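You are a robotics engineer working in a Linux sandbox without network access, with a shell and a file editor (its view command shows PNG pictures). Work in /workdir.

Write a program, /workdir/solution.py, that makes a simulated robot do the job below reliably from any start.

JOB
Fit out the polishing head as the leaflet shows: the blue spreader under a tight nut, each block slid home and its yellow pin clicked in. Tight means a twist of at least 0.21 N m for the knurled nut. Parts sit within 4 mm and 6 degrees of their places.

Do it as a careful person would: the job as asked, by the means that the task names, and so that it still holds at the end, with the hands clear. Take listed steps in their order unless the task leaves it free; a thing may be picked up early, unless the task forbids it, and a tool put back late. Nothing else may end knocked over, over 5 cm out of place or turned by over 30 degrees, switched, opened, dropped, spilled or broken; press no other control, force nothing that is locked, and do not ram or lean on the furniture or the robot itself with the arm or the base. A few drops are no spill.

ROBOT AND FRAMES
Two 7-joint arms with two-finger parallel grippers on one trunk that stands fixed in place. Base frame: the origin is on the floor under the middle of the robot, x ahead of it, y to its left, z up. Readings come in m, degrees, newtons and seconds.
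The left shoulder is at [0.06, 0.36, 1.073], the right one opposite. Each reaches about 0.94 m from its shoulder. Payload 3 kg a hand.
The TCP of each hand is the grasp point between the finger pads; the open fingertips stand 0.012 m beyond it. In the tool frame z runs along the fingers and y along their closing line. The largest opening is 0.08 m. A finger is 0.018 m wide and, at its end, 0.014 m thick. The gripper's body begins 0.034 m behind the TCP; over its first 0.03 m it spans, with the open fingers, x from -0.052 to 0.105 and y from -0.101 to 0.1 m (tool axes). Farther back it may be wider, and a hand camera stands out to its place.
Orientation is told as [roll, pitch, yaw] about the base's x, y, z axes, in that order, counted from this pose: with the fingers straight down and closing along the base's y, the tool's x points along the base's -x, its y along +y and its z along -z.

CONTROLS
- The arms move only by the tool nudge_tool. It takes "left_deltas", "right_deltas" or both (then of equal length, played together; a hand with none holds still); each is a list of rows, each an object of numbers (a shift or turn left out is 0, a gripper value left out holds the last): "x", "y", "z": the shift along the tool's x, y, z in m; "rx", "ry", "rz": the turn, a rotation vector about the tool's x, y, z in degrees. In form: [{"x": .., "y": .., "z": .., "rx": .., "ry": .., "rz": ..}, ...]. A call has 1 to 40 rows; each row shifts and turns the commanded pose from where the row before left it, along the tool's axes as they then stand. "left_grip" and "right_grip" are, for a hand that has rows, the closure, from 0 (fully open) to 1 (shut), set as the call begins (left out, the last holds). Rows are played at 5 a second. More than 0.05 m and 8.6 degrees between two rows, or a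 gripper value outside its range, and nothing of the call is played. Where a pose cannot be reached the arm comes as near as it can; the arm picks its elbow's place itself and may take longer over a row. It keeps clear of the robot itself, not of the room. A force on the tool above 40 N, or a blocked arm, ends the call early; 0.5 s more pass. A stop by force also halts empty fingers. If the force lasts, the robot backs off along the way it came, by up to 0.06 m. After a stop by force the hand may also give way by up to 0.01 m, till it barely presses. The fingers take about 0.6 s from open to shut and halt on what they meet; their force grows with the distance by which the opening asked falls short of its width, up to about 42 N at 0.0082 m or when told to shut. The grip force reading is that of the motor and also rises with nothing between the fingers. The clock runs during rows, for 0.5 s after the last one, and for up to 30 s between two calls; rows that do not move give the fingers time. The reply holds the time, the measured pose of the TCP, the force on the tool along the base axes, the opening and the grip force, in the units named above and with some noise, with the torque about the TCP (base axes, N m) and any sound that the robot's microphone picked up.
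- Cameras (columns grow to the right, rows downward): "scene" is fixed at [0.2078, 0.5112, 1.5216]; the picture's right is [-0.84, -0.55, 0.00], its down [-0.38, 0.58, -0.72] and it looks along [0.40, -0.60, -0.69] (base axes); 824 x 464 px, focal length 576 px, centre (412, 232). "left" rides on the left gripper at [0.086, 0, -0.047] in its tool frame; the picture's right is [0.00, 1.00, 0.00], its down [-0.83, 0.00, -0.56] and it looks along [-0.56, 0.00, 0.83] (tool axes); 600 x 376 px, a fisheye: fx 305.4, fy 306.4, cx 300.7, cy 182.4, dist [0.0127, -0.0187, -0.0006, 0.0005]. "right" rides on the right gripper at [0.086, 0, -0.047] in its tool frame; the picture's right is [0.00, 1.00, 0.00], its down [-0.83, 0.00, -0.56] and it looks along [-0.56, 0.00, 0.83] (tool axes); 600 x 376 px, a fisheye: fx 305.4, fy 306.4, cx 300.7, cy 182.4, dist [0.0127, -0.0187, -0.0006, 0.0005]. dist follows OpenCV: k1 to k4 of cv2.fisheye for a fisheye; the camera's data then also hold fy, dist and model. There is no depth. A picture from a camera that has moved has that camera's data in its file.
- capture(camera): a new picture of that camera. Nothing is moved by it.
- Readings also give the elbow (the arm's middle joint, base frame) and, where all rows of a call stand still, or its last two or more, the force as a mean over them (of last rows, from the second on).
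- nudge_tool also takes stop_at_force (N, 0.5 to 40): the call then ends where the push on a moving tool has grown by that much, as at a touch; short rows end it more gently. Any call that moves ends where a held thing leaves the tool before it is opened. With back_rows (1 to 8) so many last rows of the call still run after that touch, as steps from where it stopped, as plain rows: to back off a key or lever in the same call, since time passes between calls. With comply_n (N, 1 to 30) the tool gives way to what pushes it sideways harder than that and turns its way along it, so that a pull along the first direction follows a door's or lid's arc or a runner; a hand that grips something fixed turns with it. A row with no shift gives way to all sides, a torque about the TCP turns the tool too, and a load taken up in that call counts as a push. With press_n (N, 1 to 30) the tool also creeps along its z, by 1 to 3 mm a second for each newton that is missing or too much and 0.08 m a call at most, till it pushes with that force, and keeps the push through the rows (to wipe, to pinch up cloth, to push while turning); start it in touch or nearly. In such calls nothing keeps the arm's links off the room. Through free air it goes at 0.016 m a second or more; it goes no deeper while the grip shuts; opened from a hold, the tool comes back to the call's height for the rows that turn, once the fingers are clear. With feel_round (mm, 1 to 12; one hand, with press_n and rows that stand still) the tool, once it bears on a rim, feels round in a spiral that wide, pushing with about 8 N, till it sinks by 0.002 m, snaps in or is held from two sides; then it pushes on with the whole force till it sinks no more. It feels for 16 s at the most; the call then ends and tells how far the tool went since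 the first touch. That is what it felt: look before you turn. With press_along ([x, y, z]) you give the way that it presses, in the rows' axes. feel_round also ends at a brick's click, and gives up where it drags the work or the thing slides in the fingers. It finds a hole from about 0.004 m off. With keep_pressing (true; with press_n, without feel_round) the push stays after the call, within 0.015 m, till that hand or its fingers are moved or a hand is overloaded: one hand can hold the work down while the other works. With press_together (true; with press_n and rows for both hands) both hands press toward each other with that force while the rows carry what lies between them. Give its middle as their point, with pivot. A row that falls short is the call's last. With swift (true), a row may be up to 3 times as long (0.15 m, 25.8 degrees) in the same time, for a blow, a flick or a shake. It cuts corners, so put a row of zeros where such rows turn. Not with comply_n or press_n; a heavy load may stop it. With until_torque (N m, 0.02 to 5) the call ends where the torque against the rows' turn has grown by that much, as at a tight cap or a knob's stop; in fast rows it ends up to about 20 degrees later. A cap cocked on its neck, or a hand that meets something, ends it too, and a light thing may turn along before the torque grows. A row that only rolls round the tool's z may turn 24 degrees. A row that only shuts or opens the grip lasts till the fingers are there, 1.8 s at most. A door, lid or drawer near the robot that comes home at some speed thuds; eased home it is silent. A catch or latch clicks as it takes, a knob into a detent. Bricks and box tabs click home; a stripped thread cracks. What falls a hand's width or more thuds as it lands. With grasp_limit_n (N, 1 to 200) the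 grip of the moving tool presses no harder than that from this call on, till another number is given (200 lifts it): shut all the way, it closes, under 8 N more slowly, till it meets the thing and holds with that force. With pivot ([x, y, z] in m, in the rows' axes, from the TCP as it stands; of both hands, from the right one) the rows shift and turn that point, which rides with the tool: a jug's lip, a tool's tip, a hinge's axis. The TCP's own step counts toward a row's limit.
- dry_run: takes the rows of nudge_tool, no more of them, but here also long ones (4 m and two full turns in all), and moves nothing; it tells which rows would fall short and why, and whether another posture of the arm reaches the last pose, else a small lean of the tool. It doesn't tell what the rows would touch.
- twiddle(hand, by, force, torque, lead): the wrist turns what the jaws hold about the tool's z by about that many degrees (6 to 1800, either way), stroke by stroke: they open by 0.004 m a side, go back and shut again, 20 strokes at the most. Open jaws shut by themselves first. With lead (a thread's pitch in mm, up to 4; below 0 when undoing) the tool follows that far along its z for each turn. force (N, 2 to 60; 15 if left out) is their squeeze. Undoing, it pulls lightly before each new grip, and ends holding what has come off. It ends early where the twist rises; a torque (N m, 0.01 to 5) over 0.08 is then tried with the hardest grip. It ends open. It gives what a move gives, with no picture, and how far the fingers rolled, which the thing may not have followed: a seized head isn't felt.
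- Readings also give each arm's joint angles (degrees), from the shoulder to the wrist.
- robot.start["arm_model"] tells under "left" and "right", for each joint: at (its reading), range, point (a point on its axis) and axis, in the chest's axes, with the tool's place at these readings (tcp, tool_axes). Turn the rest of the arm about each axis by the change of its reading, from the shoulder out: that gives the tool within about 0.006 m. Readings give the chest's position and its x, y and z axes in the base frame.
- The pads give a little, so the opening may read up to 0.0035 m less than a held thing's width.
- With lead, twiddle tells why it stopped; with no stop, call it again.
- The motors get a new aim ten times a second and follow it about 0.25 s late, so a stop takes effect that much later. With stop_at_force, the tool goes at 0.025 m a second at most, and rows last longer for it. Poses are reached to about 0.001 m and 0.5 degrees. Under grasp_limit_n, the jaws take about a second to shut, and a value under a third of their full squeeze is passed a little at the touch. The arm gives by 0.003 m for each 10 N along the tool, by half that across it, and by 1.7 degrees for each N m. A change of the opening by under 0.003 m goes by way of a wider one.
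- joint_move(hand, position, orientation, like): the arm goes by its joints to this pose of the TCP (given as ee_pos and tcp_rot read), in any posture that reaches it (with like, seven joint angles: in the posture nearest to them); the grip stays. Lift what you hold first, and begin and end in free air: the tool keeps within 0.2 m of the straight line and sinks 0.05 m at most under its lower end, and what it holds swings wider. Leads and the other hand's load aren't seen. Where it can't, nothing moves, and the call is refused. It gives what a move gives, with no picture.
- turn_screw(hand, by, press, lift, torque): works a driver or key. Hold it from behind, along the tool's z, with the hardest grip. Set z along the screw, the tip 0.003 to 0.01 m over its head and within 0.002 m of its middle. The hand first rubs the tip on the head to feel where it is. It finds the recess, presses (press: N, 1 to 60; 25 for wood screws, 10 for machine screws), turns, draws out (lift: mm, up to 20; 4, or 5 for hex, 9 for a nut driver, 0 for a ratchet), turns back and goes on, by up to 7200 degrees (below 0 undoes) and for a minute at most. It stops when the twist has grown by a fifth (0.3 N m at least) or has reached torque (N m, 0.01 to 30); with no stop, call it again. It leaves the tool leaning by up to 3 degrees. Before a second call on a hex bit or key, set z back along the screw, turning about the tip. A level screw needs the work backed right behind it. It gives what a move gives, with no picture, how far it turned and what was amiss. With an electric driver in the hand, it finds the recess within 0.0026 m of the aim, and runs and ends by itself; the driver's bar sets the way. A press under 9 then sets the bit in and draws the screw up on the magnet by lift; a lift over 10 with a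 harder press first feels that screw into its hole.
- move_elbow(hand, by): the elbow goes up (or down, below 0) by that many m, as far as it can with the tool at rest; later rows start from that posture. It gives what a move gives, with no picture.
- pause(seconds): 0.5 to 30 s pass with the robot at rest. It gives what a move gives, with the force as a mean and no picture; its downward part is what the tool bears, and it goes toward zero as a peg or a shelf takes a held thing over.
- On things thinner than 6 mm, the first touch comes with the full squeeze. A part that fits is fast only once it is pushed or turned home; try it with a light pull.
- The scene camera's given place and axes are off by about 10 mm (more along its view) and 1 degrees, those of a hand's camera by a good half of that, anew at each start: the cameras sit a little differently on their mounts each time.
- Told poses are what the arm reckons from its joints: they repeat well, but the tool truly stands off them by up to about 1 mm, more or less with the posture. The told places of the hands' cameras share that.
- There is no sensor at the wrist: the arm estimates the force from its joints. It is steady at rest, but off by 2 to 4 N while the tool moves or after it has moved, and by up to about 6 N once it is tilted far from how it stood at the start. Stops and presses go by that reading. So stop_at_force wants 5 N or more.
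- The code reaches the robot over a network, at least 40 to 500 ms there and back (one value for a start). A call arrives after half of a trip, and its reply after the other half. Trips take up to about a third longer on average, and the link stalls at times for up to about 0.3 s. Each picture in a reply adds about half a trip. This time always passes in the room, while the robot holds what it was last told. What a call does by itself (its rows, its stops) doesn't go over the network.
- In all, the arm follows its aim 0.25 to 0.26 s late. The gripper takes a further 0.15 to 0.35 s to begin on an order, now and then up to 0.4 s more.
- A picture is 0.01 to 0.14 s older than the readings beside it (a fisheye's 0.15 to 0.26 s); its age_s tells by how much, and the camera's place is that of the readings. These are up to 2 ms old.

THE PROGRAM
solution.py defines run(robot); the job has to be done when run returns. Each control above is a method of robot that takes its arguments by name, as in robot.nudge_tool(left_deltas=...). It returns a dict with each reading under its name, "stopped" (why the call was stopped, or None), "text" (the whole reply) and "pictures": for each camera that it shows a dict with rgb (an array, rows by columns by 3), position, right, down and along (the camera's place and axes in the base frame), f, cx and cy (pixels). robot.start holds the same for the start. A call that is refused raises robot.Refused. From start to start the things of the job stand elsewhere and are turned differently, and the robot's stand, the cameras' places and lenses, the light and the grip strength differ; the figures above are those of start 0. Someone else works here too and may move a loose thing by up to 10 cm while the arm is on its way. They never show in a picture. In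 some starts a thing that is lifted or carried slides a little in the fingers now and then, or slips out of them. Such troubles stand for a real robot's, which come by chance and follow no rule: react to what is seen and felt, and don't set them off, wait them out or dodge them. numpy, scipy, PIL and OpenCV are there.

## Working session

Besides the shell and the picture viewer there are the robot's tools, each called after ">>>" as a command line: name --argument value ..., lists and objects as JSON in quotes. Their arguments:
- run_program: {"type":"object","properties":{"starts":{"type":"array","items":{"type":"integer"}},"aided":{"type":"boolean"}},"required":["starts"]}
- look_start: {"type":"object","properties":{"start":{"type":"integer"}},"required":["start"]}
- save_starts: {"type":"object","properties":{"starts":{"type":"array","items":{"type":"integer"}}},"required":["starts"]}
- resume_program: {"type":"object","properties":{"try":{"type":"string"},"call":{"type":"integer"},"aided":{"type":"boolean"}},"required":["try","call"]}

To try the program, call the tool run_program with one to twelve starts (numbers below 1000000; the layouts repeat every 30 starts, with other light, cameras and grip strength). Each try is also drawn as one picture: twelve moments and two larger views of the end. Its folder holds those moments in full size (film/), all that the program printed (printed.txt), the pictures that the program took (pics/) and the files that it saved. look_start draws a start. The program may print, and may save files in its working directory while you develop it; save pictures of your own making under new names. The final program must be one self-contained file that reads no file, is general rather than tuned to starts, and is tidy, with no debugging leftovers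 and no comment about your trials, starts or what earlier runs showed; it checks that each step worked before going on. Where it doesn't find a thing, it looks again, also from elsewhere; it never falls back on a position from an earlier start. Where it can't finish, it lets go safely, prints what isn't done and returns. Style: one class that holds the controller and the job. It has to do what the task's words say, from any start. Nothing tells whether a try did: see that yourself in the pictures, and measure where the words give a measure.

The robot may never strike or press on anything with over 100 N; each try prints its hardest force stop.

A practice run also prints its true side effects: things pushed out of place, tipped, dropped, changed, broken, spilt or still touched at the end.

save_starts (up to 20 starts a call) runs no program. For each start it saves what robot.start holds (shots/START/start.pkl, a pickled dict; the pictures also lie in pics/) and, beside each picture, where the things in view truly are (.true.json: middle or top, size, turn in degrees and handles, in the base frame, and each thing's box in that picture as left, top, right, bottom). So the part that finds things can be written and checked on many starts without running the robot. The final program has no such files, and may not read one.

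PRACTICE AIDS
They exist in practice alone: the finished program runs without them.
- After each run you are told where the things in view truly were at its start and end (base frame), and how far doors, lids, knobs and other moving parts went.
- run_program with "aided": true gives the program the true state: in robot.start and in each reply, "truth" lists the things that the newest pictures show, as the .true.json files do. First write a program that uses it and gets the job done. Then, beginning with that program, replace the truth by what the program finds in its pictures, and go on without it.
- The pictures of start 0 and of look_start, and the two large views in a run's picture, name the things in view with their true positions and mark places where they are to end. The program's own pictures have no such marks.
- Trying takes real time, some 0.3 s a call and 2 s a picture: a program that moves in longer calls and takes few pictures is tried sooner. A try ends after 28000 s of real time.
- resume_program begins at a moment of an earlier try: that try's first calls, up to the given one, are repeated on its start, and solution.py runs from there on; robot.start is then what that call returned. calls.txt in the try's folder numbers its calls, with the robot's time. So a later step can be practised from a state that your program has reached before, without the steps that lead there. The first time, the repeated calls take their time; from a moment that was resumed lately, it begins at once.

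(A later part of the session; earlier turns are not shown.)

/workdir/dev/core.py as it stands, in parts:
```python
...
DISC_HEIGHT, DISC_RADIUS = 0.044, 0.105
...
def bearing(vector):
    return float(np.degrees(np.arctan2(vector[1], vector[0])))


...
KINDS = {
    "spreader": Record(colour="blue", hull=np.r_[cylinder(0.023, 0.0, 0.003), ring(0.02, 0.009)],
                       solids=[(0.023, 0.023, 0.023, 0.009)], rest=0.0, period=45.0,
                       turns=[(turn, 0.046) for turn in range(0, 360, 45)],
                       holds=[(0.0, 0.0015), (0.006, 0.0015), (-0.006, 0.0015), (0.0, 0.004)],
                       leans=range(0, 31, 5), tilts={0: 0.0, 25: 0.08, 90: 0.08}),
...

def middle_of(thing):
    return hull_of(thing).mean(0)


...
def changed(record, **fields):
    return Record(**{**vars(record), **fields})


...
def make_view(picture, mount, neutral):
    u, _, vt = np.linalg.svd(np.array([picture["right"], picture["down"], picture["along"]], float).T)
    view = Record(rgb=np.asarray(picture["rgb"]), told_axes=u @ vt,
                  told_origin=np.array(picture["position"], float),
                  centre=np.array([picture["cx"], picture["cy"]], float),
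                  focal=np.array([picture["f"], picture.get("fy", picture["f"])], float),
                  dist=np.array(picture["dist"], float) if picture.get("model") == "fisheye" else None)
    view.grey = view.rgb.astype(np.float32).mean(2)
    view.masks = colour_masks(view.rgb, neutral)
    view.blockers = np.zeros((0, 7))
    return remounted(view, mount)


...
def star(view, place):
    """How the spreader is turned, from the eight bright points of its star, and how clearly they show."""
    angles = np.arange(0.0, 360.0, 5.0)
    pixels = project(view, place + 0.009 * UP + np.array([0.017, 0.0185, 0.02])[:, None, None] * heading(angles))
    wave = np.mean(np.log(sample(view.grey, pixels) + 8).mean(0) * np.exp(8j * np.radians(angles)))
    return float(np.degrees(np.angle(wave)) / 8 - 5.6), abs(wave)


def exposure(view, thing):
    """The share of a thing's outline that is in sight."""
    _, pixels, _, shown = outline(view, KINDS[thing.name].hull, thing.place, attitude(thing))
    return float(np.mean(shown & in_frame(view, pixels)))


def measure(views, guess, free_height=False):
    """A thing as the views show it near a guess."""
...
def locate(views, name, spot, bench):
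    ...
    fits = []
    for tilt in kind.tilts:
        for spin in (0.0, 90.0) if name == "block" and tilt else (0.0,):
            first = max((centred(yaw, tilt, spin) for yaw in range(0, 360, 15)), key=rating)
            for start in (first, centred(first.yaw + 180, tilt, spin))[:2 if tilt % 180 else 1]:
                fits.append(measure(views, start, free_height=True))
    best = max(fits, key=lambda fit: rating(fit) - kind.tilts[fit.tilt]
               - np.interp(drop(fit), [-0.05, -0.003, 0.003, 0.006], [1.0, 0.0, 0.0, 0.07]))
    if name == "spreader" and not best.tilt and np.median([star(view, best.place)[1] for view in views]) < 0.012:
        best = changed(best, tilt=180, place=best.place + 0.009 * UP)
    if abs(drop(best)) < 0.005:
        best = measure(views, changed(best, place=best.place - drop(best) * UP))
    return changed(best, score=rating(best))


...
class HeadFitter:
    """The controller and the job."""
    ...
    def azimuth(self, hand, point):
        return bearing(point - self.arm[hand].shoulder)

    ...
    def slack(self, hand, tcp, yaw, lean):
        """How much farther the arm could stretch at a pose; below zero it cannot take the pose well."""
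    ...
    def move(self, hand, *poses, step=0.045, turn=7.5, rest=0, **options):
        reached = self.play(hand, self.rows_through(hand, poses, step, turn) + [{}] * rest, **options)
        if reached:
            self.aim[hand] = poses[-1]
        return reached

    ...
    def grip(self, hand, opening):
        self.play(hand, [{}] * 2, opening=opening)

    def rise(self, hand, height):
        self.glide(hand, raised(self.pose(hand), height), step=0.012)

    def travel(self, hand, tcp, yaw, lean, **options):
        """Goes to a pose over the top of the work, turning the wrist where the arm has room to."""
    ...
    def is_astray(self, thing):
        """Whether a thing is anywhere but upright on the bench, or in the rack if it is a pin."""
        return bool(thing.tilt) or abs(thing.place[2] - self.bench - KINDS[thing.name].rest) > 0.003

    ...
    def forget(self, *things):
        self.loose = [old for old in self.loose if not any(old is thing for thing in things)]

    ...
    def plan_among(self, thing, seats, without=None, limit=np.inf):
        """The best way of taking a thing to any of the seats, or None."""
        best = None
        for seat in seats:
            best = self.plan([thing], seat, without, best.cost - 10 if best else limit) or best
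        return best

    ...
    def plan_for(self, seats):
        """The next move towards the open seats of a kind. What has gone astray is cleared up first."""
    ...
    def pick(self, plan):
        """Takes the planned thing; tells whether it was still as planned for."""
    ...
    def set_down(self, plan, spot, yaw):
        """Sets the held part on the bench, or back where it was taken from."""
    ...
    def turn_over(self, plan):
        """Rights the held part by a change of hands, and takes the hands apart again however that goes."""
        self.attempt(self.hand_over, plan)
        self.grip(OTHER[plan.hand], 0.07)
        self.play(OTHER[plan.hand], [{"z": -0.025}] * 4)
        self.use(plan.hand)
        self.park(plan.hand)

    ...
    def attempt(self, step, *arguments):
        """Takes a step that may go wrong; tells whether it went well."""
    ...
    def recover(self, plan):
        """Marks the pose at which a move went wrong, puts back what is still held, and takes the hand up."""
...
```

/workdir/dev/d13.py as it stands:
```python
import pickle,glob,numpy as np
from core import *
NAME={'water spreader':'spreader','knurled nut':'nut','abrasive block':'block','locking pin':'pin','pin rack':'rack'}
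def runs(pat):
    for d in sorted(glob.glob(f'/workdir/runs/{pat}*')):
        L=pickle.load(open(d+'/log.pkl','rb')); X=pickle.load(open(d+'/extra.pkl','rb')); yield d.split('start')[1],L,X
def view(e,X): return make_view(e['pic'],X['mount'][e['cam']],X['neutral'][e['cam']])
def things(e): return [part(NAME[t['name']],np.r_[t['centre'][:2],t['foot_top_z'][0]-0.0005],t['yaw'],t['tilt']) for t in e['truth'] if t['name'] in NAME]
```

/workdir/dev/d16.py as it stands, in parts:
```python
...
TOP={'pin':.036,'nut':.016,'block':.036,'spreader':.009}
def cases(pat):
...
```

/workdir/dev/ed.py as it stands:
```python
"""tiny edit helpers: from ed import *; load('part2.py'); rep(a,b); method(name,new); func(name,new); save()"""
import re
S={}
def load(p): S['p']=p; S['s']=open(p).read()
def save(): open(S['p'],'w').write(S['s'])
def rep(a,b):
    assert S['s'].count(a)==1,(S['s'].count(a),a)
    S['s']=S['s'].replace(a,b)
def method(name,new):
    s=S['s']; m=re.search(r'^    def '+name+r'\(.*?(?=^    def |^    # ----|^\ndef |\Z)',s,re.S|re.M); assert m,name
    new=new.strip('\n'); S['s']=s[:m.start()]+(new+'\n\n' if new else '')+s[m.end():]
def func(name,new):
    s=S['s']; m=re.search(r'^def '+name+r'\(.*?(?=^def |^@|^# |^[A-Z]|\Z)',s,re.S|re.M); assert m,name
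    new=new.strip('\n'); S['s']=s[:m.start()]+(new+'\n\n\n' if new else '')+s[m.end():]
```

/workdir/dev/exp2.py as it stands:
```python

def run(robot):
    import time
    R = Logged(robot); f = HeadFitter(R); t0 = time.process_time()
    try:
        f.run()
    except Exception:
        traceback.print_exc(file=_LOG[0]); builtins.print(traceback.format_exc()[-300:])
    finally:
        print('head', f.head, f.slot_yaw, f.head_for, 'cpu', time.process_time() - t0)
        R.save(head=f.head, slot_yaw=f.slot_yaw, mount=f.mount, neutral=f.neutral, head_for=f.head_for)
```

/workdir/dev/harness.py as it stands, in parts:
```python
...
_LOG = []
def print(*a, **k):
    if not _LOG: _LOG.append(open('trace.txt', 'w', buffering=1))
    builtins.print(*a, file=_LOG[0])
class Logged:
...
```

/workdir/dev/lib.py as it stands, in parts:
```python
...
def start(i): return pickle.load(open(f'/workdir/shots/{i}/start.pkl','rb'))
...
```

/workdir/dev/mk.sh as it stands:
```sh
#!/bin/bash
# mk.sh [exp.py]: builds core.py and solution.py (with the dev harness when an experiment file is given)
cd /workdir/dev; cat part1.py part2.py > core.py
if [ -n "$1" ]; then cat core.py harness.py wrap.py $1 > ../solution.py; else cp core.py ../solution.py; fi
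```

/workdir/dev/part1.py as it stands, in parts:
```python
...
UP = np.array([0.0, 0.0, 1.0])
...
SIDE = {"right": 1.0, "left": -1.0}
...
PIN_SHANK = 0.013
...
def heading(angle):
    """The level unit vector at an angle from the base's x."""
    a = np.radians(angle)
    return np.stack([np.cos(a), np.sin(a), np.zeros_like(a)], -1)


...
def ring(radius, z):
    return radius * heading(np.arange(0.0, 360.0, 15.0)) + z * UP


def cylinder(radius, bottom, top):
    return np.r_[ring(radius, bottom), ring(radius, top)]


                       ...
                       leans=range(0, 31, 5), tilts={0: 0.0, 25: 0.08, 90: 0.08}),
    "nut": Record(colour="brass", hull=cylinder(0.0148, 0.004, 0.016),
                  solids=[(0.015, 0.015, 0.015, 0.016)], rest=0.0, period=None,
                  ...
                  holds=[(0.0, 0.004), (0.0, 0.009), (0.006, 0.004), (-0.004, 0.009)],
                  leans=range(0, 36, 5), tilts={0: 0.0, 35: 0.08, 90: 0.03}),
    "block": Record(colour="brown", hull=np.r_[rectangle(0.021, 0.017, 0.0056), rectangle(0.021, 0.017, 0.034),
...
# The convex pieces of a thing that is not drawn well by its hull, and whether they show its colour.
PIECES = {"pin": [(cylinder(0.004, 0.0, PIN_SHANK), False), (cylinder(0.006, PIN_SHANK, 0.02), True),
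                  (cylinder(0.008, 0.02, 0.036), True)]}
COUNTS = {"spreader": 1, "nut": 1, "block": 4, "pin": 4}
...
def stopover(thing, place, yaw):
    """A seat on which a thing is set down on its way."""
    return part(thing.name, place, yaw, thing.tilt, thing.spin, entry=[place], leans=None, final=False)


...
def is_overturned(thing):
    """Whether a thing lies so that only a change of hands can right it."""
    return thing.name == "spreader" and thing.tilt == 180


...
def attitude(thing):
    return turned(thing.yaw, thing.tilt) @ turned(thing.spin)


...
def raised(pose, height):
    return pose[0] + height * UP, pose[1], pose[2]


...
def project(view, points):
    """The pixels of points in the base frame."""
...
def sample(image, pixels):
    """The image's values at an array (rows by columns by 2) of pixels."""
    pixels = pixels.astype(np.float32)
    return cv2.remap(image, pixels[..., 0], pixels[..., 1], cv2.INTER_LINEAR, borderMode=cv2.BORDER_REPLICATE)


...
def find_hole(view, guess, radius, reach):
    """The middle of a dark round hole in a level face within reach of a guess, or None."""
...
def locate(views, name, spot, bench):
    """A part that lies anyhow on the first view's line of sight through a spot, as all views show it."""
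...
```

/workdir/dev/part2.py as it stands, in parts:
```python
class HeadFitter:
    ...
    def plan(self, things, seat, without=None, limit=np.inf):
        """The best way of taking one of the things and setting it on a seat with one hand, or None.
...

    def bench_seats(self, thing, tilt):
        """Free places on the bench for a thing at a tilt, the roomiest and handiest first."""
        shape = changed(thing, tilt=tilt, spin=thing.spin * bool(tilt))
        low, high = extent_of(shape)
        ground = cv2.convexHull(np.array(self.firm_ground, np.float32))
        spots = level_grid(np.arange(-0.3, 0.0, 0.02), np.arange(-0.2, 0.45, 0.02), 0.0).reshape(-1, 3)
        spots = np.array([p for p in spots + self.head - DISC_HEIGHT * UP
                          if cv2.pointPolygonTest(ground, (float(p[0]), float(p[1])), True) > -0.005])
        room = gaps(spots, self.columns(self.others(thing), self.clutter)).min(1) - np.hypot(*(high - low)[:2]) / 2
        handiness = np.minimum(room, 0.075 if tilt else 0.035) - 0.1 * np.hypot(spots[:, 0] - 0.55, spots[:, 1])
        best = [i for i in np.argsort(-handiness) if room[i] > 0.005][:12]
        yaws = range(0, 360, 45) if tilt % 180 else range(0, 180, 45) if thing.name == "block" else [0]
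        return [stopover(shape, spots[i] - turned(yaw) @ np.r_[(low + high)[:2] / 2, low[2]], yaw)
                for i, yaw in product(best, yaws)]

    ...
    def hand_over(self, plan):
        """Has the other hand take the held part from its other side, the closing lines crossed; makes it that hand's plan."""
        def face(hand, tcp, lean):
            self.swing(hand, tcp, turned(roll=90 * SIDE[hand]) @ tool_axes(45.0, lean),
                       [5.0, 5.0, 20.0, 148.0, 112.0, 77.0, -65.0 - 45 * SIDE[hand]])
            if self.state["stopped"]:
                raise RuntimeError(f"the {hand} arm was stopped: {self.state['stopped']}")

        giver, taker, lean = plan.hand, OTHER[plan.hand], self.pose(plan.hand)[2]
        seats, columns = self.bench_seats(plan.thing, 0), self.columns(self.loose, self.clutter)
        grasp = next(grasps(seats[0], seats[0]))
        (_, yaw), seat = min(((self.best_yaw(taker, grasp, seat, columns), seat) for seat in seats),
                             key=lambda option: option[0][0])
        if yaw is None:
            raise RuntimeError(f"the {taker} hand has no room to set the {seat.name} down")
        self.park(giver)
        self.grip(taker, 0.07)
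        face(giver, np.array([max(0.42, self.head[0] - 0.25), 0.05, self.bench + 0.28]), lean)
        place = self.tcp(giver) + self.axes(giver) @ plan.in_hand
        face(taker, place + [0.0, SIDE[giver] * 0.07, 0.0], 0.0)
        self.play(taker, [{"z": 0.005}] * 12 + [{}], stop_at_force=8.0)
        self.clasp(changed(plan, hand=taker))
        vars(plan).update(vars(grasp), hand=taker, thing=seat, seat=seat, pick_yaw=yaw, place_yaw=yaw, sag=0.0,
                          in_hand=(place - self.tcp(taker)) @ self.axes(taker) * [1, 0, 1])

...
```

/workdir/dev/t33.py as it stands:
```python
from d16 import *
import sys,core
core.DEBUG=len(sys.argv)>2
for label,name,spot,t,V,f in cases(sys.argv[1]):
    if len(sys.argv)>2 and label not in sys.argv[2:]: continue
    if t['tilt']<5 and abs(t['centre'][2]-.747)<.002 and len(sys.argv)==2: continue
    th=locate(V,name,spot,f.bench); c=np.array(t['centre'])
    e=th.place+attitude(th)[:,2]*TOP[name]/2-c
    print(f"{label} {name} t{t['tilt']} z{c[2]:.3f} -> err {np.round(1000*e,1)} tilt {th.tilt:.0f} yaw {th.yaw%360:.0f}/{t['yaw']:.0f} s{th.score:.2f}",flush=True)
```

```bash
cd /workdir/dev; cat d16.py; python - <<'E'
import sys; sys.path.insert(0,'/workdir/dev')
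from ed import *
load('part1.py')
rep('''    "nut": Record(colour="brass", hull=cylinder(0.0148, 0.004, 0.016),''','''    "nut": Record(colour="brass", hull=np.r_[ring(0.011, 0.0), cylinder(0.0148, 0.004, 0.016)],''')
rep('''tilts={0: 0.0, 35: 0.08, 90: 0.03}),''','''tilts={0: 0.0, 35: 0.08, 90: 0.03, 180: 0.0}),''')
rep('''PIECES = {"pin": [(cylinder(0.004, 0.0, PIN_SHANK), False), (cylinder(0.006, PIN_SHANK, 0.02), True),
                  (cylinder(0.008, 0.02, 0.036), True)]}''','''PIECES = {"nut": [(cylinder(0.011, 0.0, 0.004), True), (cylinder(0.0148, 0.004, 0.016), True)],
          "pin": [(cylinder(0.004, 0.0, PIN_SHANK), False), (cylinder(0.006, PIN_SHANK, 0.02), True),
                  (cylinder(0.008, 0.02, 0.036), True)]}''')
rep('''    return thing.name == "spreader" and thing.tilt == 180''','''    return thing.tilt == 180 and thing.name != "pin"''')
save()
load('part2.py')
rep('def bench_seats(self, thing, tilt):','def bench_seats(self, thing, tilt, count=12):')
rep('if room[i] > 0.005][:12]','if room[i] > 0.005][:count]')
rep('self.bench_seats(plan.thing, 0), self.columns','self.bench_seats(plan.thing, 0, 80), self.columns')
save()
E
./mk.sh exp2.py
cat > t45.py <<'E'
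from d16 import *
import sys,core
def rim(view,top):
    hole=find_hole(view,top,0.0052,0.003)
    c=top if hole is None else hole
    px=project(view,c+np.arange(0.0075,0.0126,0.0005)[:,None,None]*heading(np.arange(0,360,10.)))
    g=np.log(sample(view.grey,px)+8)
    return (hole is not None), np.quantile(np.ptp(g,axis=0),0.75)
for run in sys.argv[1:]:
  for label,name,spot,t,V,f in cases(run):
    if name!='nut': continue
    th=locate(V,name,spot,f.bench); c=np.array(t['centre'])
    e=th.place+attitude(th)[:,2]*TOP[name]/2-c
    top=th.place+attitude(th)[:,2]*0.008+0.008*UP
    print(f"{run} {label} t{t['tilt']} z{c[2]:.3f} -> err {np.round(1000*e,1)} tilt {th.tilt:.0f} yaw {th.yaw%360:.0f}/{t['yaw']:.0f} s{th.score:.2f}",[('%d %.2f'%rim(v,top)) for v in V],flush=True)
E
python t45.py 017 018 019 021
```

```text
from d13 import *
import re
TOP={'pin':.036,'nut':.016,'block':.036,'spreader':.009}
def cases(pat):
    for d in sorted(glob.glob(f'/workdir/runs/{pat}*')):
        L=pickle.load(open(d+'/log.pkl','rb')); X=pickle.load(open(d+'/extra.pkl','rb'))
        lines=open(d+'/trace.txt').read().split('\n'); last=None
        for n,l in enumerate(lines):
            m=re.search(r'pic#(\d+)',l)
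            if m and 'examine' not in L[int(m[1])]['tag']: last=int(m[1])
            if l.startswith('> examine'):
                name=l.split()[2]; spot=np.array(l[l.index('[')+1:l.index(']')].split(),float); pics=[last]
                for l2 in lines[n+1:]:
                    m=re.search(r'pic#(\d+)',l2)
                    if m: pics.append(int(m[1]))
                    if 'locate' in l2 or l2.startswith('!'): break
                if len(pics)<3: continue
                T={}
                for i in pics:
                    for t in L[i]['truth']:
                        if t['name'] in NAME: T[(t['name'],*np.round(t['centre'],2))]=t
                cand=[t for t in T.values() if NAME[t['name']]==name]
                if not cand: continue
                t=min(cand,key=lambda t:np.linalg.norm(np.array(t['centre'])-spot))
                known=[part(NAME[u['name']],np.r_[u['centre'][:2],u['foot_top_z'][0]-0.0005],u['yaw']) for u in T.values() if u is not t and u['tilt']<10]
                f=HeadFitter.__new__(HeadFitter); f.head=X['head']; f.slot_yaw=X['slot_yaw']; f.bench=f.head[2]-DISC_HEIGHT
                cols=f.columns(known)
                yield f"{d.split('start')[1]}.{pics[-1]}",name,spot,t,[changed(view(L[i],X),blockers=cols) for i in pics],f
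017 124.44 t90 z0.734 -> err [-0.8 -0.1  0.7] tilt 90 yaw 50/-38 s0.93 ['0 0.34', '0 0.35', '0 0.48', '0 0.35']
017 126.38 t0 z0.728 -> err [ 1.8 -2.2 -1. ] tilt 0 yaw 0/168 s0.96 ['1 0.05', '1 0.05', '1 0.07', '1 0.05']
017 126.45 t0 z0.728 -> err [ 1.6 -2.3 -1. ] tilt 0 yaw 0/167 s0.96 ['1 0.05', '1 0.05', '1 0.04', '1 0.05']
017 137.41 t0 z0.728 -> err [ 0.  -1.5 -0.3] tilt 0 yaw 0/-117 s0.97 ['1 0.06', '1 0.06', '1 0.04', '1 0.06']
018 201.27 t90 z0.735 -> err [ 0.5 -0.4 -0.7] tilt 90 yaw 299/-151 s0.92 ['0 0.48', '0 0.42', '0 0.83', '0 0.63']
019 201.28 t0 z0.786 -> err [-0.5 -0.4 -0.5] tilt 0 yaw 0/-67 s0.86 ['1 0.06', '1 0.05', '1 0.04', '1 0.04']
019 214.22 t0 z0.728 -> err [1.3 0.  0.4] tilt 0 yaw 0/127 s0.95 ['1 0.04', '1 0.06', '1 0.05', '1 0.06']
019 214.31 t0 z0.728 -> err [0.7 0.4 0.4] tilt 0 yaw 0/116 s0.96 ['1 0.06', '1 0.06', '1 0.06', '1 0.05']
021 13.36 t180 z0.728 -> err [-1.1  1.1 -1.2] tilt 0 yaw 0/-145 s0.90 ['1 0.19', '1 0.47', '1 0.73', '1 0.42']
021 13.46 t180 z0.728 -> err [-0.5  0.8 -1.2] tilt 0 yaw 0/-145 s0.90 ['1 0.24', '1 0.51', '1 1.04', '1 0.23']
021 13.54 t180 z0.786 -> err [-0.5  0.4 -0.5] tilt 180 yaw 0/-5 s0.84 ['1 0.35', '1 0.15', '1 0.27', '1 0.63']
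```

```bash
cd /workdir/dev; python - <<'E'
import sys; sys.path.insert(0,'/workdir/dev')
from ed import *
load('part1.py')
rep('''tilts={0: 0.0, 35: 0.08, 90: 0.03, 180: 0.0}),''','''tilts={0: 0.0, 35: 0.08, 90: 0.03}),''')
rep('''def exposure(view, thing):''','''def shows_underside(views, thing):
    """Whether a level part is upside down: a spreader then shows no star, and a nut a boss round its hole."""
    if thing.name == "spreader":
        return np.median([star(view, thing.place)[1] for view in views]) < 0.012
    spokes = np.arange(0.0075, 0.0126, 0.0005)[:, None, None] * heading(np.arange(0.0, 360.0, 10.0))
    unevenness = []
    for view in views:
        hole = find_hole(view, thing.place + height_of(thing) * UP, 0.0052, 0.003)
        if hole is not None:
            face = np.log(sample(view.grey, project(view, hole + spokes)) + 8)
            unevenness.append(np.quantile(np.ptp(face, axis=0), 0.75))
    return np.median(unevenness or [0.0]) > 0.15


def exposure(view, thing):''')
rep('''    if name == "spreader" and not best.tilt and np.median([star(view, best.place)[1] for view in views]) < 0.012:
        best = changed(best, tilt=180, place=best.place + 0.009 * UP)
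''','''    if name in ("spreader", "nut") and not best.tilt and shows_underside(views, best):
        best = changed(best, tilt=180, place=best.place + height_of(best) * UP)
''')
rep('''def middle_of(thing):''','''def height_of(thing):
    return KINDS[thing.name].solids[-1][-1]


def middle_of(thing):''')
save()
E
./mk.sh exp2.py; python t45.py 017 018 019 021 | cut -c1-90
cat > t46.py <<'E'
from d13 import *
import core
new=KINDS['nut'].hull; old=cylinder(0.0148,0.004,0.016); R={0:[],1:[]}
for run in ('018','019'):
  for s,L,X in runs(run):
    for k,e in enumerate(L[:-1]):
        if not e['tag'].endswith('pick') or not L[k+1]['tag'].endswith('pick') or (k and L[k-1]['tag'].endswith('pick')): continue
        tcp=e['pic']['position']; n=[t for t in things(e) if t.name=='nut' and t.tilt==0 and t.place[2]<.73]
        if not n: continue
        v,v2=view(e,X),view(L[k+1],X)
        if np.linalg.norm(n[0].place-v2.origin)>0.112 or np.linalg.norm(project(v2,n[0].place)[0]-300)>30: continue
        out=[]
        for i,h in enumerate((old,new)):
            KINDS['nut'].hull=h; g=changed(n[0],place=np.r_[n[0].place[:2]+.002,X['head'][2]-DISC_HEIGHT]); a=measure([v],g); b=measure([v,v2],a,free_height=True)
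            f=heading(bearing(n[0].place-v.origin)); R[i].append([1000*(a.place-n[0].place)@f,a.score,1000*(b.place-n[0].place)@f,1000*(b.place-g.place)[2],b.score])
for i in R: print(len(R[i]),np.mean(R[i],0).round(2),np.std(R[i],0).round(2),np.min(R[i],0).round(2))
E
python t46.py
```

```text
017 124.44 t90 z0.734 -> err [-0.8 -0.1  0.7] tilt 90 yaw 50/-38 s0.93 ['0 0.34', '0 0.35'
017 126.38 t0 z0.728 -> err [ 1.8 -2.2 -1. ] tilt 0 yaw 0/168 s0.96 ['1 0.05', '1 0.05', '
017 126.45 t0 z0.728 -> err [ 1.6 -2.3 -1. ] tilt 0 yaw 0/167 s0.96 ['1 0.05', '1 0.05', '
017 137.41 t0 z0.728 -> err [ 0.  -1.5 -0.3] tilt 0 yaw 0/-117 s0.97 ['1 0.06', '1 0.06', 
018 201.27 t90 z0.735 -> err [ 0.5 -0.4 -0.7] tilt 90 yaw 299/-151 s0.92 ['0 0.48', '0 0.4
019 201.28 t0 z0.786 -> err [-0.5 -0.4 -0.5] tilt 0 yaw 0/-67 s0.86 ['1 0.06', '1 0.05', '
019 214.22 t0 z0.728 -> err [1.3 0.  0.4] tilt 0 yaw 0/127 s0.95 ['1 0.04', '1 0.06', '1 0
019 214.31 t0 z0.728 -> err [0.7 0.4 0.4] tilt 0 yaw 0/116 s0.96 ['1 0.06', '1 0.06', '1 0
021 13.36 t180 z0.728 -> err [-0.4  0.4 -1.2] tilt 180 yaw 0/-145 s0.94 ['1 0.19', '1 0.47
021 13.46 t180 z0.728 -> err [-0.5  0.3 -1.2] tilt 180 yaw 0/-145 s0.90 ['1 0.24', '1 0.51
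021 13.54 t180 z0.786 -> err [-2.2 -0.2 -3.2] tilt 90 yaw 21/-5 s0.80 ['1 0.34', '0 0.19',
25 [0.29 0.96 0.17 0.04 0.95] [0.66 0.15 0.63 0.46 0.16] [-1.24  0.23 -1.45 -0.54  0.2 ]
25 [0.29 0.96 0.24 0.08 0.94] [0.66 0.15 0.6  0.47 0.16] [-1.24  0.23 -1.33 -0.53  0.2 ]
```

```bash
cd /workdir/dev; python - <<'E'
import sys; sys.path.insert(0,'/workdir/dev')
from ed import *
load('part1.py')
rep('''tilts={0: 0.0, 35: 0.08, 90: 0.03}),''','''tilts={0: 0.0, 35: 0.08, 90: 0.03, 180: 0.0}),''')
func('shows_underside','''
def right_way_round(views, thing):
    """A level spreader or nut, upside down if its upper face shows no star, or a boss round the hole."""
    height = KINDS[thing.name].solids[0][-1] * UP
    top = thing.place if thing.tilt else thing.place + height
    if thing.name == "spreader":
        overturned = np.median([star(view, top - height)[1] for view in views]) < 0.012
    else:
        spokes = np.arange(0.0075, 0.0126, 0.0005)[:, None, None] * heading(np.arange(0.0, 360.0, 10.0))
        holes = [(view, find_hole(view, top, 0.0052, 0.003)) for view in views]
        faces = [np.log(sample(view.grey, project(view, hole + spokes)) + 8) for view, hole in holes if hole is not None]
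        overturned = np.median([np.quantile(np.ptp(face, axis=0), 0.75) for face in faces] or [0.0]) > 0.15
    return changed(thing, tilt=180, place=top) if overturned else changed(thing, tilt=0, place=top - height)
''')
func('height_of','')
rep('''    if name in ("spreader", "nut") and not best.tilt and shows_underside(views, best):
        best = changed(best, tilt=180, place=best.place + height_of(best) * UP)
''','''    if name in ("spreader", "nut") and best.tilt % 180 == 0:
        best = right_way_round(views, best)
''')
save()
E
./mk.sh exp2.py; python t45.py 017 018 019 021 | cut -c1-90; python t33.py 021 | grep spreader
cat > exp8.py <<'E'

def run(robot):
    import time
    R = Logged(robot); f = HeadFitter(R); t0 = time.process_time()
    rng = np.random.default_rng(int(np.asarray(robot.start['pictures']['left']['rgb']).sum()) % 100000)
    all_seats = f.seats
    def nut(): return next((t for t in f.loose if t.name == 'nut'), None)
    def seats():
        goal = all_seats()[1]
        for k, mode in enumerate(MODES):
            t = nut()
            if mode == 'flip':
                plan = f.plan_among(t, f.bench_seats(t, 0)[:3]); assert f.pick(plan)
                plan.in_hand = plan.in_hand - 0.014 * np.array([0, 0, 1.0])
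                f.turn_over(plan); f.set_down(plan, plan.seat, plan.place_yaw)
            else:
                spot = f.bench_seats(t, 90)[0]
                plan = f.plan([t], stopover(t, np.r_[middle_of(spot)[:2], f.bench], 0)); assert f.pick(plan)
                yaw = f.azimuth(plan.hand, spot.place) + SIDE[plan.hand] * rng.uniform(60, 170)
                pose = (np.r_[middle_of(spot)[:2], f.bench + 0.1], yaw, plan.lean + rng.uniform(45, 60))
                while f.slack(plan.hand, *pose) < 0.01: pose = (pose[0], pose[1], pose[2] - 5)
                f.travel(plan.hand, *pose); f.move(plan.hand, raised(pose, -0.045)); f.grip(plan.hand, 0.05); f.held = None; f.rise(plan.hand, 0.08); f.last_seen = pose[0]
            f.forget(*[t for t in f.loose if t.name == 'nut']); f.unsettled.add('nut')
            print('INJECTED', mode)
            for _ in range(6):
                f.attempt(f.survey)
                if nut() is None or not f.is_astray(nut()): break
                plan = f.plan_for([goal])
                if not f.attempt(f.carry_out, plan): f.recover(plan)
            tr = [t for e in R.log[-4:] for t in e['truth'] if 'nut' in t['name']]
            builtins.print(mode, 'belief', nut() and nut().tilt, 'truth', tr and tr[-1]['tilt'], R.n)
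        return []
    f.seats = seats
    try:
        f.run()
    except Exception:
        traceback.print_exc(file=_LOG[0]); builtins.print(traceback.format_exc()[-300:])
    finally:
        print('head', f.head, f.slot_yaw, f.head_for, 'cpu', time.process_time() - t0)
        R.save(head=f.head, slot_yaw=f.slot_yaw, mount=f.mount, neutral=f.neutral, head_for=f.head_for)
MODES = ['flip', 'side', 'side', 'side']
E
./mk.sh exp8.py
```

```text
017 124.44 t90 z0.734 -> err [-0.8 -0.1  0.7] tilt 90 yaw 50/-38 s0.93 ['0 0.34', '0 0.35'
017 126.38 t0 z0.728 -> err [ 1.8 -2.2 -1. ] tilt 0 yaw 0/168 s0.96 ['1 0.05', '1 0.05', '
017 126.45 t0 z0.728 -> err [ 1.6 -2.3 -1. ] tilt 0 yaw 0/167 s0.96 ['1 0.05', '1 0.05', '
017 137.41 t0 z0.728 -> err [ 0.  -1.5 -0.3] tilt 0 yaw 0/-117 s0.97 ['1 0.06', '1 0.06', 
018 201.27 t90 z0.735 -> err [ 0.5 -0.4 -0.7] tilt 90 yaw 299/-151 s0.92 ['0 0.48', '0 0.4
019 201.28 t0 z0.786 -> err [-0.5 -0.4 -0.5] tilt 0 yaw 0/-67 s0.86 ['1 0.06', '1 0.05', '
019 214.22 t0 z0.728 -> err [1.3 0.  0.4] tilt 0 yaw 0/127 s0.95 ['1 0.04', '1 0.06', '1 0
019 214.31 t0 z0.728 -> err [0.7 0.4 0.4] tilt 0 yaw 0/116 s0.96 ['1 0.06', '1 0.06', '1 0
021 13.36 t180 z0.728 -> err [-0.4  0.4 -1.2] tilt 180 yaw 0/-145 s0.94 ['1 0.19', '1 0.47
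021 13.46 t180 z0.728 -> err [-0.5  0.3 -1.2] tilt 180 yaw 0/-145 s0.90 ['1 0.24', '1 0.51
021 13.54 t180 z0.786 -> err [-0.5  0.4 -0.5] tilt 180 yaw 0/-5 s0.84 ['1 0.35', '1 0.15',
13.19 spreader t0 z0.724 -> err [-1.   0.6 -0.7] tilt 0 yaw 360/-45 s0.93
15.29 spreader t0 z0.724 -> err [ 0.4 -1.9 -0. ] tilt 0 yaw 354/174 s0.94
201.28 spreader t0 z0.724 -> err [ 1.  -0.5 -0.3] tilt 0 yaw 6/141 s0.93
212.28 spreader t0 z0.724 -> err [ 1.3  0.9 -0. ] tilt 0 yaw 16/16 s0.94
```

>>> run_program --starts '[13,62,74,124,201,120]' --aided true

```text
start 13: the program ran to its end; ended at 415 s after 215 calls; force stops 0; side effects: none; picture: runs/022_start13/film.png
truly, at the start (base frame, m): water spreader middle [0.721, 0.112, 0.724], turned -103.0 degrees; abrasive block middle [0.626, 0.045, 0.738], turned -123.0 degrees; abrasive block middle [0.607, 0.162, 0.738], turned 22.0 degrees; abrasive block middle [0.6, 0.25, 0.738], turned 108.0 degrees; abrasive block middle [0.743, 0.295, 0.738], turned 132.0 degrees; knurled nut middle [0.682, 0.373, 0.728], turned 169.0 degrees; locking pin middle [0.654, -0.053, 0.747], turned -71.0 degrees; locking pin middle [0.667, -0.091, 0.747], turned -71.0 degrees; locking pin middle [0.68, -0.129, 0.747], turned -71.0 degrees; locking pin middle [0.693, -0.167, 0.747], turned -71.0 degrees; pin rack middle [0.674, -0.11, 0.731], turned -71.0 degrees
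truly, at the end (base frame, m): water spreader middle [0.721, 0.112, 0.724], turned -103.0 degrees; abrasive block middle [0.626, 0.045, 0.738], turned -123.0 degrees; abrasive block middle [0.607, 0.162, 0.738], turned 22.0 degrees; abrasive block middle [0.6, 0.25, 0.738], turned 108.0 degrees; abrasive block middle [0.743, 0.295, 0.738], turned 132.0 degrees; knurled nut middle [0.699, 0.045, 0.728], turned 113.0 degrees; locking pin middle [0.654, -0.053, 0.747], turned -71.0 degrees; locking pin middle [0.667, -0.091, 0.747], turned -71.0 degrees; locking pin middle [0.68, -0.129, 0.747], turned -71.0 degrees; locking pin middle [0.693, -0.167, 0.747], turned -71.0 degrees; pin rack middle [0.674, -0.11, 0.731], turned -71.0 degrees; laid stone strip middle [0.853, 0.202, 0.728], turned 44.0 degrees; laid stone strip middle [0.877, 0.201, 0.728], turned 44.0 degrees; laid stone strip middle [0.866, 0.254, 0.728], turned -46.0 degrees; laid stone strip middle [0.901, 0.201, 0.728], turned 44.0 degrees; laid stone strip middle [0.89, 0.253, 0.728], turned -46.0 degrees
flip belief 0 truth 0 133
side belief 0 truth 0 212
, line 1594, in fit_out
    seats = self.seats()
  File "solution.py", line 1695, in seats
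    plan = f.plan([t], stopover(t, np.r_[middle_of(spot)[:2], f.bench], 0)); assert f.pick(plan)
                                                                                    ~~~~~~^^^^^^
AssertionError

start 62: the program ran to its end; ended at 375 s after 170 calls; force stops 0; side effects: none; picture: runs/022_start62/film.png
truly, at the start (base frame, m): water spreader middle [0.689, 0.108, 0.724], turned -23.0 degrees; abrasive block middle [0.558, 0.091, 0.738], turned 29.0 degrees; abrasive block middle [0.653, 0.353, 0.738], turned -89.0 degrees; abrasive block middle [0.552, 0.332, 0.738], turned 13.0 degrees; abrasive block middle [0.574, 0.219, 0.738], turned -20.0 degrees; knurled nut middle [0.502, 0.169, 0.728], turned -152.0 degrees; locking pin middle [0.494, -0.035, 0.747], turned -64.0 degrees; locking pin middle [0.511, -0.071, 0.747], turned -64.0 degrees; locking pin middle [0.529, -0.107, 0.747], turned -64.0 degrees; locking pin middle [0.546, -0.143, 0.747], turned -64.0 degrees; pin rack middle [0.52, -0.089, 0.731], turned -64.0 degrees; laid stone strip middle [0.758, 0.412, 0.728], turned 44.0 degrees; laid stone strip middle [0.755, 0.307, 0.728], turned 44.0 degrees; laid stone strip middle [0.768, 0.359, 0.728], turned -46.0 degrees; laid stone strip middle [0.781, 0.412, 0.728], turned 44.0 degrees; laid stone strip middle [0.779, 0.306, 0.728], turned 44.0 degrees
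truly, at the end (base frame, m): water spreader middle [0.689, 0.108, 0.724], turned -23.0 degrees; abrasive block middle [0.558, 0.091, 0.738], turned 29.0 degrees; abrasive block middle [0.653, 0.353, 0.738], turned -89.0 degrees; abrasive block middle [0.552, 0.332, 0.738], turned 13.0 degrees; abrasive block middle [0.574, 0.219, 0.738], turned -20.0 degrees; knurled nut middle [0.597, 0.008, 0.728], turned -133.0 degrees; locking pin middle [0.494, -0.035, 0.747], turned -64.0 degrees; locking pin middle [0.511, -0.071, 0.747], turned -64.0 degrees; locking pin middle [0.529, -0.107, 0.747], turned -64.0 degrees; locking pin middle [0.546, -0.143, 0.747], turned -64.0 degrees; pin rack middle [0.52, -0.089, 0.731], turned -64.0 degrees
flip belief 0 truth 0 139

start 74: the program ran to its end; ended at 530 s after 230 calls; force stops 0; side effects: none; picture: runs/022_start74/film.png
truly, at the start (base frame, m): water spreader middle [0.696, -0.268, 0.724], turned -32.0 degrees; abrasive block middle [0.541, 0.024, 0.738], turned -116.0 degrees; abrasive block middle [0.603, 0.27, 0.738], turned -175.0 degrees; abrasive block middle [0.523, 0.166, 0.738], turned 19.0 degrees; abrasive block middle [0.658, 0.189, 0.738], turned 39.0 degrees; knurled nut middle [0.644, 0.056, 0.728], turned 178.0 degrees; locking pin middle [0.501, -0.143, 0.747], turned -98.0 degrees; locking pin middle [0.495, -0.183, 0.747], turned -98.0 degrees; locking pin middle [0.49, -0.223, 0.747], turned -98.0 degrees; locking pin middle [0.484, -0.262, 0.747], turned -98.0 degrees; pin rack middle [0.492, -0.203, 0.731], turned -98.0 degrees; laid stone strip middle [0.755, 0.207, 0.728], turned 44.0 degrees; laid stone strip middle [0.768, 0.259, 0.728], turned -46.0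 degrees; laid stone strip middle [0.758, 0.312, 0.728], turned 44.0 degrees; laid stone strip middle [0.779, 0.206, 0.728], turned 44.0 degrees; laid stone strip middle [0.766, 0.154, 0.728], turned -46.0 degrees
truly, at the end (base frame, m): water spreader middle [0.696, -0.268, 0.724], turned -32.0 degrees; abrasive block middle [0.541, 0.024, 0.738], turned -116.0 degrees; abrasive block middle [0.603, 0.27, 0.738], turned -175.0 degrees; abrasive block middle [0.523, 0.166, 0.738], turned 19.0 degrees; abrasive block middle [0.658, 0.189, 0.738], turned 39.0 degrees; knurled nut middle [0.622, 0.116, 0.728], turned -122.0 degrees; locking pin middle [0.501, -0.143, 0.747], turned -98.0 degrees; locking pin middle [0.495, -0.183, 0.747], turned -98.0 degrees; locking pin middle [0.49, -0.223, 0.747], turned -98.0 degrees; locking pin middle [0.484, -0.262, 0.747], turned -98.0 degrees; pin rack middle [0.492, -0.203, 0.731], turned -98.0 degrees
flip belief 0 truth 0 131
side belief 0 truth 0 160
side belief 0 truth 0 189
side belief 0 truth 0 220

start 124: the program ran to its end; ended at 84 s after 39 calls; force stops 0; side effects: none; picture: runs/022_start124/film.png
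truly, at the start (base frame, m): water spreader middle [0.692, 0.045, 0.724], turned -161.0 degrees; abrasive block middle [0.593, -0.098, 0.738], turned -101.0 degrees; abrasive block middle [0.602, 0.052, 0.738], turned 31.0 degrees; abrasive block middle [0.631, 0.198, 0.738], turned 4.0 degrees; abrasive block middle [0.731, 0.336, 0.738], turned 124.0 degrees; knurled nut middle [0.732, 0.176, 0.728], turned 115.0 degrees; locking pin middle [0.681, -0.08, 0.747], turned -75.0 degrees; locking pin middle [0.692, -0.118, 0.747], turned -75.0 degrees; locking pin middle [0.702, -0.157, 0.747], turned -75.0 degrees; locking pin middle [0.713, -0.195, 0.747], turned -75.0 degrees; laid stone strip middle [0.855, 0.257, 0.728], turned 44.0 degrees; laid stone strip middle [0.853, 0.152, 0.728], turned 44.0 degrees; laid stone strip middle [0.866, 0.204, 0.728], turned -46.0 degrees; laid stone strip middle [0.879, 0.256, 0.728], turned 44.0 degrees; pin rack middle [0.697, -0.138, 0.731], turned -75.0 degrees; laid stone strip middle [0.868, 0.309, 0.728], turned -46.0 degrees
truly, at the end (base frame, m): water spreader middle [0.692, 0.045, 0.724], turned -161.0 degrees; abrasive block middle [0.593, -0.098, 0.738], turned -101.0 degrees; abrasive block middle [0.602, 0.052, 0.738], turned 31.0 degrees; abrasive block middle [0.631, 0.198, 0.738], turned 4.0 degrees; abrasive block middle [0.731, 0.336, 0.738], turned 124.0 degrees; knurled nut middle [0.758, 0.272, 0.728], turned 125.0 degrees; locking pin middle [0.681, -0.08, 0.747], turned -75.0 degrees; locking pin middle [0.692, -0.118, 0.747], turned -75.0 degrees; locking pin middle [0.702, -0.157, 0.747], turned -75.0 degrees; locking pin middle [0.713, -0.195, 0.747], turned -75.0 degrees; laid stone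 strip middle [0.853, 0.152, 0.728], turned 44.0 degrees; laid stone strip middle [0.866, 0.204, 0.728], turned -46.0 degrees; laid stone strip middle [0.855, 0.257, 0.728], turned 44.0 degrees; laid stone strip middle [0.877, 0.151, 0.728], turned 44.0 degrees; laid stone strip middle [0.89, 0.203, 0.728], turned -46.0 degrees; laid stone strip middle [0.879, 0.256, 0.728], turned 44.0 degrees
ments)
    ~~~~^^^^^^^^^^^^
  File "solution.py", line 1594, in fit_out
    seats = self.seats()
  File "solution.py", line 1690, in seats
    plan = f.plan_among(t, f.bench_seats(t, 0)[:3]); assert f.pick(plan)
                                                            ~~~~~~^^^^^^
AssertionError

start 201: the program ran to its end; ended at 772 s after 328 calls; force stops 0; side effects: none; picture: runs/022_start201/film.png
truly, at the start (base frame, m): water spreader middle [0.741, 0.032, 0.724], turned 96.0 degrees; abrasive block middle [0.691, -0.227, 0.738], turned 97.0 degrees; abrasive block middle [0.638, -0.034, 0.738], turned 111.0 degrees; abrasive block middle [0.621, 0.101, 0.738], turned -17.0 degrees; abrasive block middle [0.689, 0.201, 0.738], turned 68.0 degrees; knurled nut middle [0.735, 0.114, 0.728], turned 142.0 degrees; locking pin middle [0.599, -0.149, 0.747], turned -97.0 degrees; locking pin middle [0.594, -0.189, 0.747], turned -97.0 degrees; locking pin middle [0.59, -0.228, 0.747], turned -97.0 degrees; locking pin middle [0.585, -0.268, 0.747], turned -97.0 degrees; pin rack middle [0.592, -0.208, 0.731], turned -97.0 degrees
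truly, at the end (base frame, m): water spreader middle [0.741, 0.032, 0.724], turned 96.0 degrees; abrasive block middle [0.691, -0.227, 0.738], turned 97.0 degrees; abrasive block middle [0.638, -0.034, 0.738], turned 111.0 degrees; abrasive block middle [0.621, 0.101, 0.738], turned -17.0 degrees; abrasive block middle [0.689, 0.201, 0.738], turned 68.0 degrees; knurled nut middle [0.737, 0.134, 0.728], turned -63.0 degrees; locking pin middle [0.599, -0.149, 0.747], turned -97.0 degrees; locking pin middle [0.594, -0.189, 0.747], turned -97.0 degrees; locking pin middle [0.59, -0.228, 0.747], turned -97.0 degrees; locking pin middle [0.585, -0.268, 0.747], turned -97.0 degrees; pin rack middle [0.592, -0.208, 0.731], turned -97.0 degrees
flip belief 0 truth 0 197
side belief 0 truth 0 260
side belief 0 truth 0 289
side belief 0 truth 0 318

start 120: the program ran to its end; ended at 648 s after 315 calls; force stops 0; side effects: none; picture: runs/022_start120/film.png
truly, at the start (base frame, m): water spreader middle [0.583, 0.011, 0.724], turned 8.0 degrees; abrasive block middle [0.647, -0.314, 0.738], turned -108.0 degrees; abrasive block middle [0.602, -0.1, 0.738], turned 158.0 degrees; abrasive block middle [0.644, 0.259, 0.738], turned -104.0 degrees; abrasive block middle [0.68, 0.07, 0.738], turned -49.0 degrees; knurled nut middle [0.611, 0.17, 0.728], turned -10.0 degrees; locking pin middle [0.555, -0.185, 0.747], turned -98.0 degrees; locking pin middle [0.55, -0.225, 0.747], turned -98.0 degrees; locking pin middle [0.544, -0.264, 0.747], turned -98.0 degrees; locking pin middle [0.538, -0.304, 0.747], turned -98.0 degrees; pin rack middle [0.547, -0.245, 0.731], turned -98.0 degrees
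truly, at the end (base frame, m): water spreader middle [0.583, 0.011, 0.724], turned 8.0 degrees; abrasive block middle [0.647, -0.314, 0.738], turned -108.0 degrees; abrasive block middle [0.602, -0.1, 0.738], turned 158.0 degrees; abrasive block middle [0.644, 0.259, 0.738], turned -104.0 degrees; abrasive block middle [0.68, 0.07, 0.738], turned -49.0 degrees; knurled nut middle [0.622, 0.132, 0.728], turned 8.0 degrees; locking pin middle [0.555, -0.185, 0.747], turned -98.0 degrees; locking pin middle [0.55, -0.225, 0.747], turned -98.0 degrees; locking pin middle [0.544, -0.264, 0.747], turned -98.0 degrees; locking pin middle [0.538, -0.304, 0.747], turned -98.0 degrees; pin rack middle [0.547, -0.245, 0.731], turned -98.0 degrees
flip belief 0 truth 0 133
side belief 0 truth 0 198
side belief 0 truth 0 274
side belief 0 truth 0 305
```

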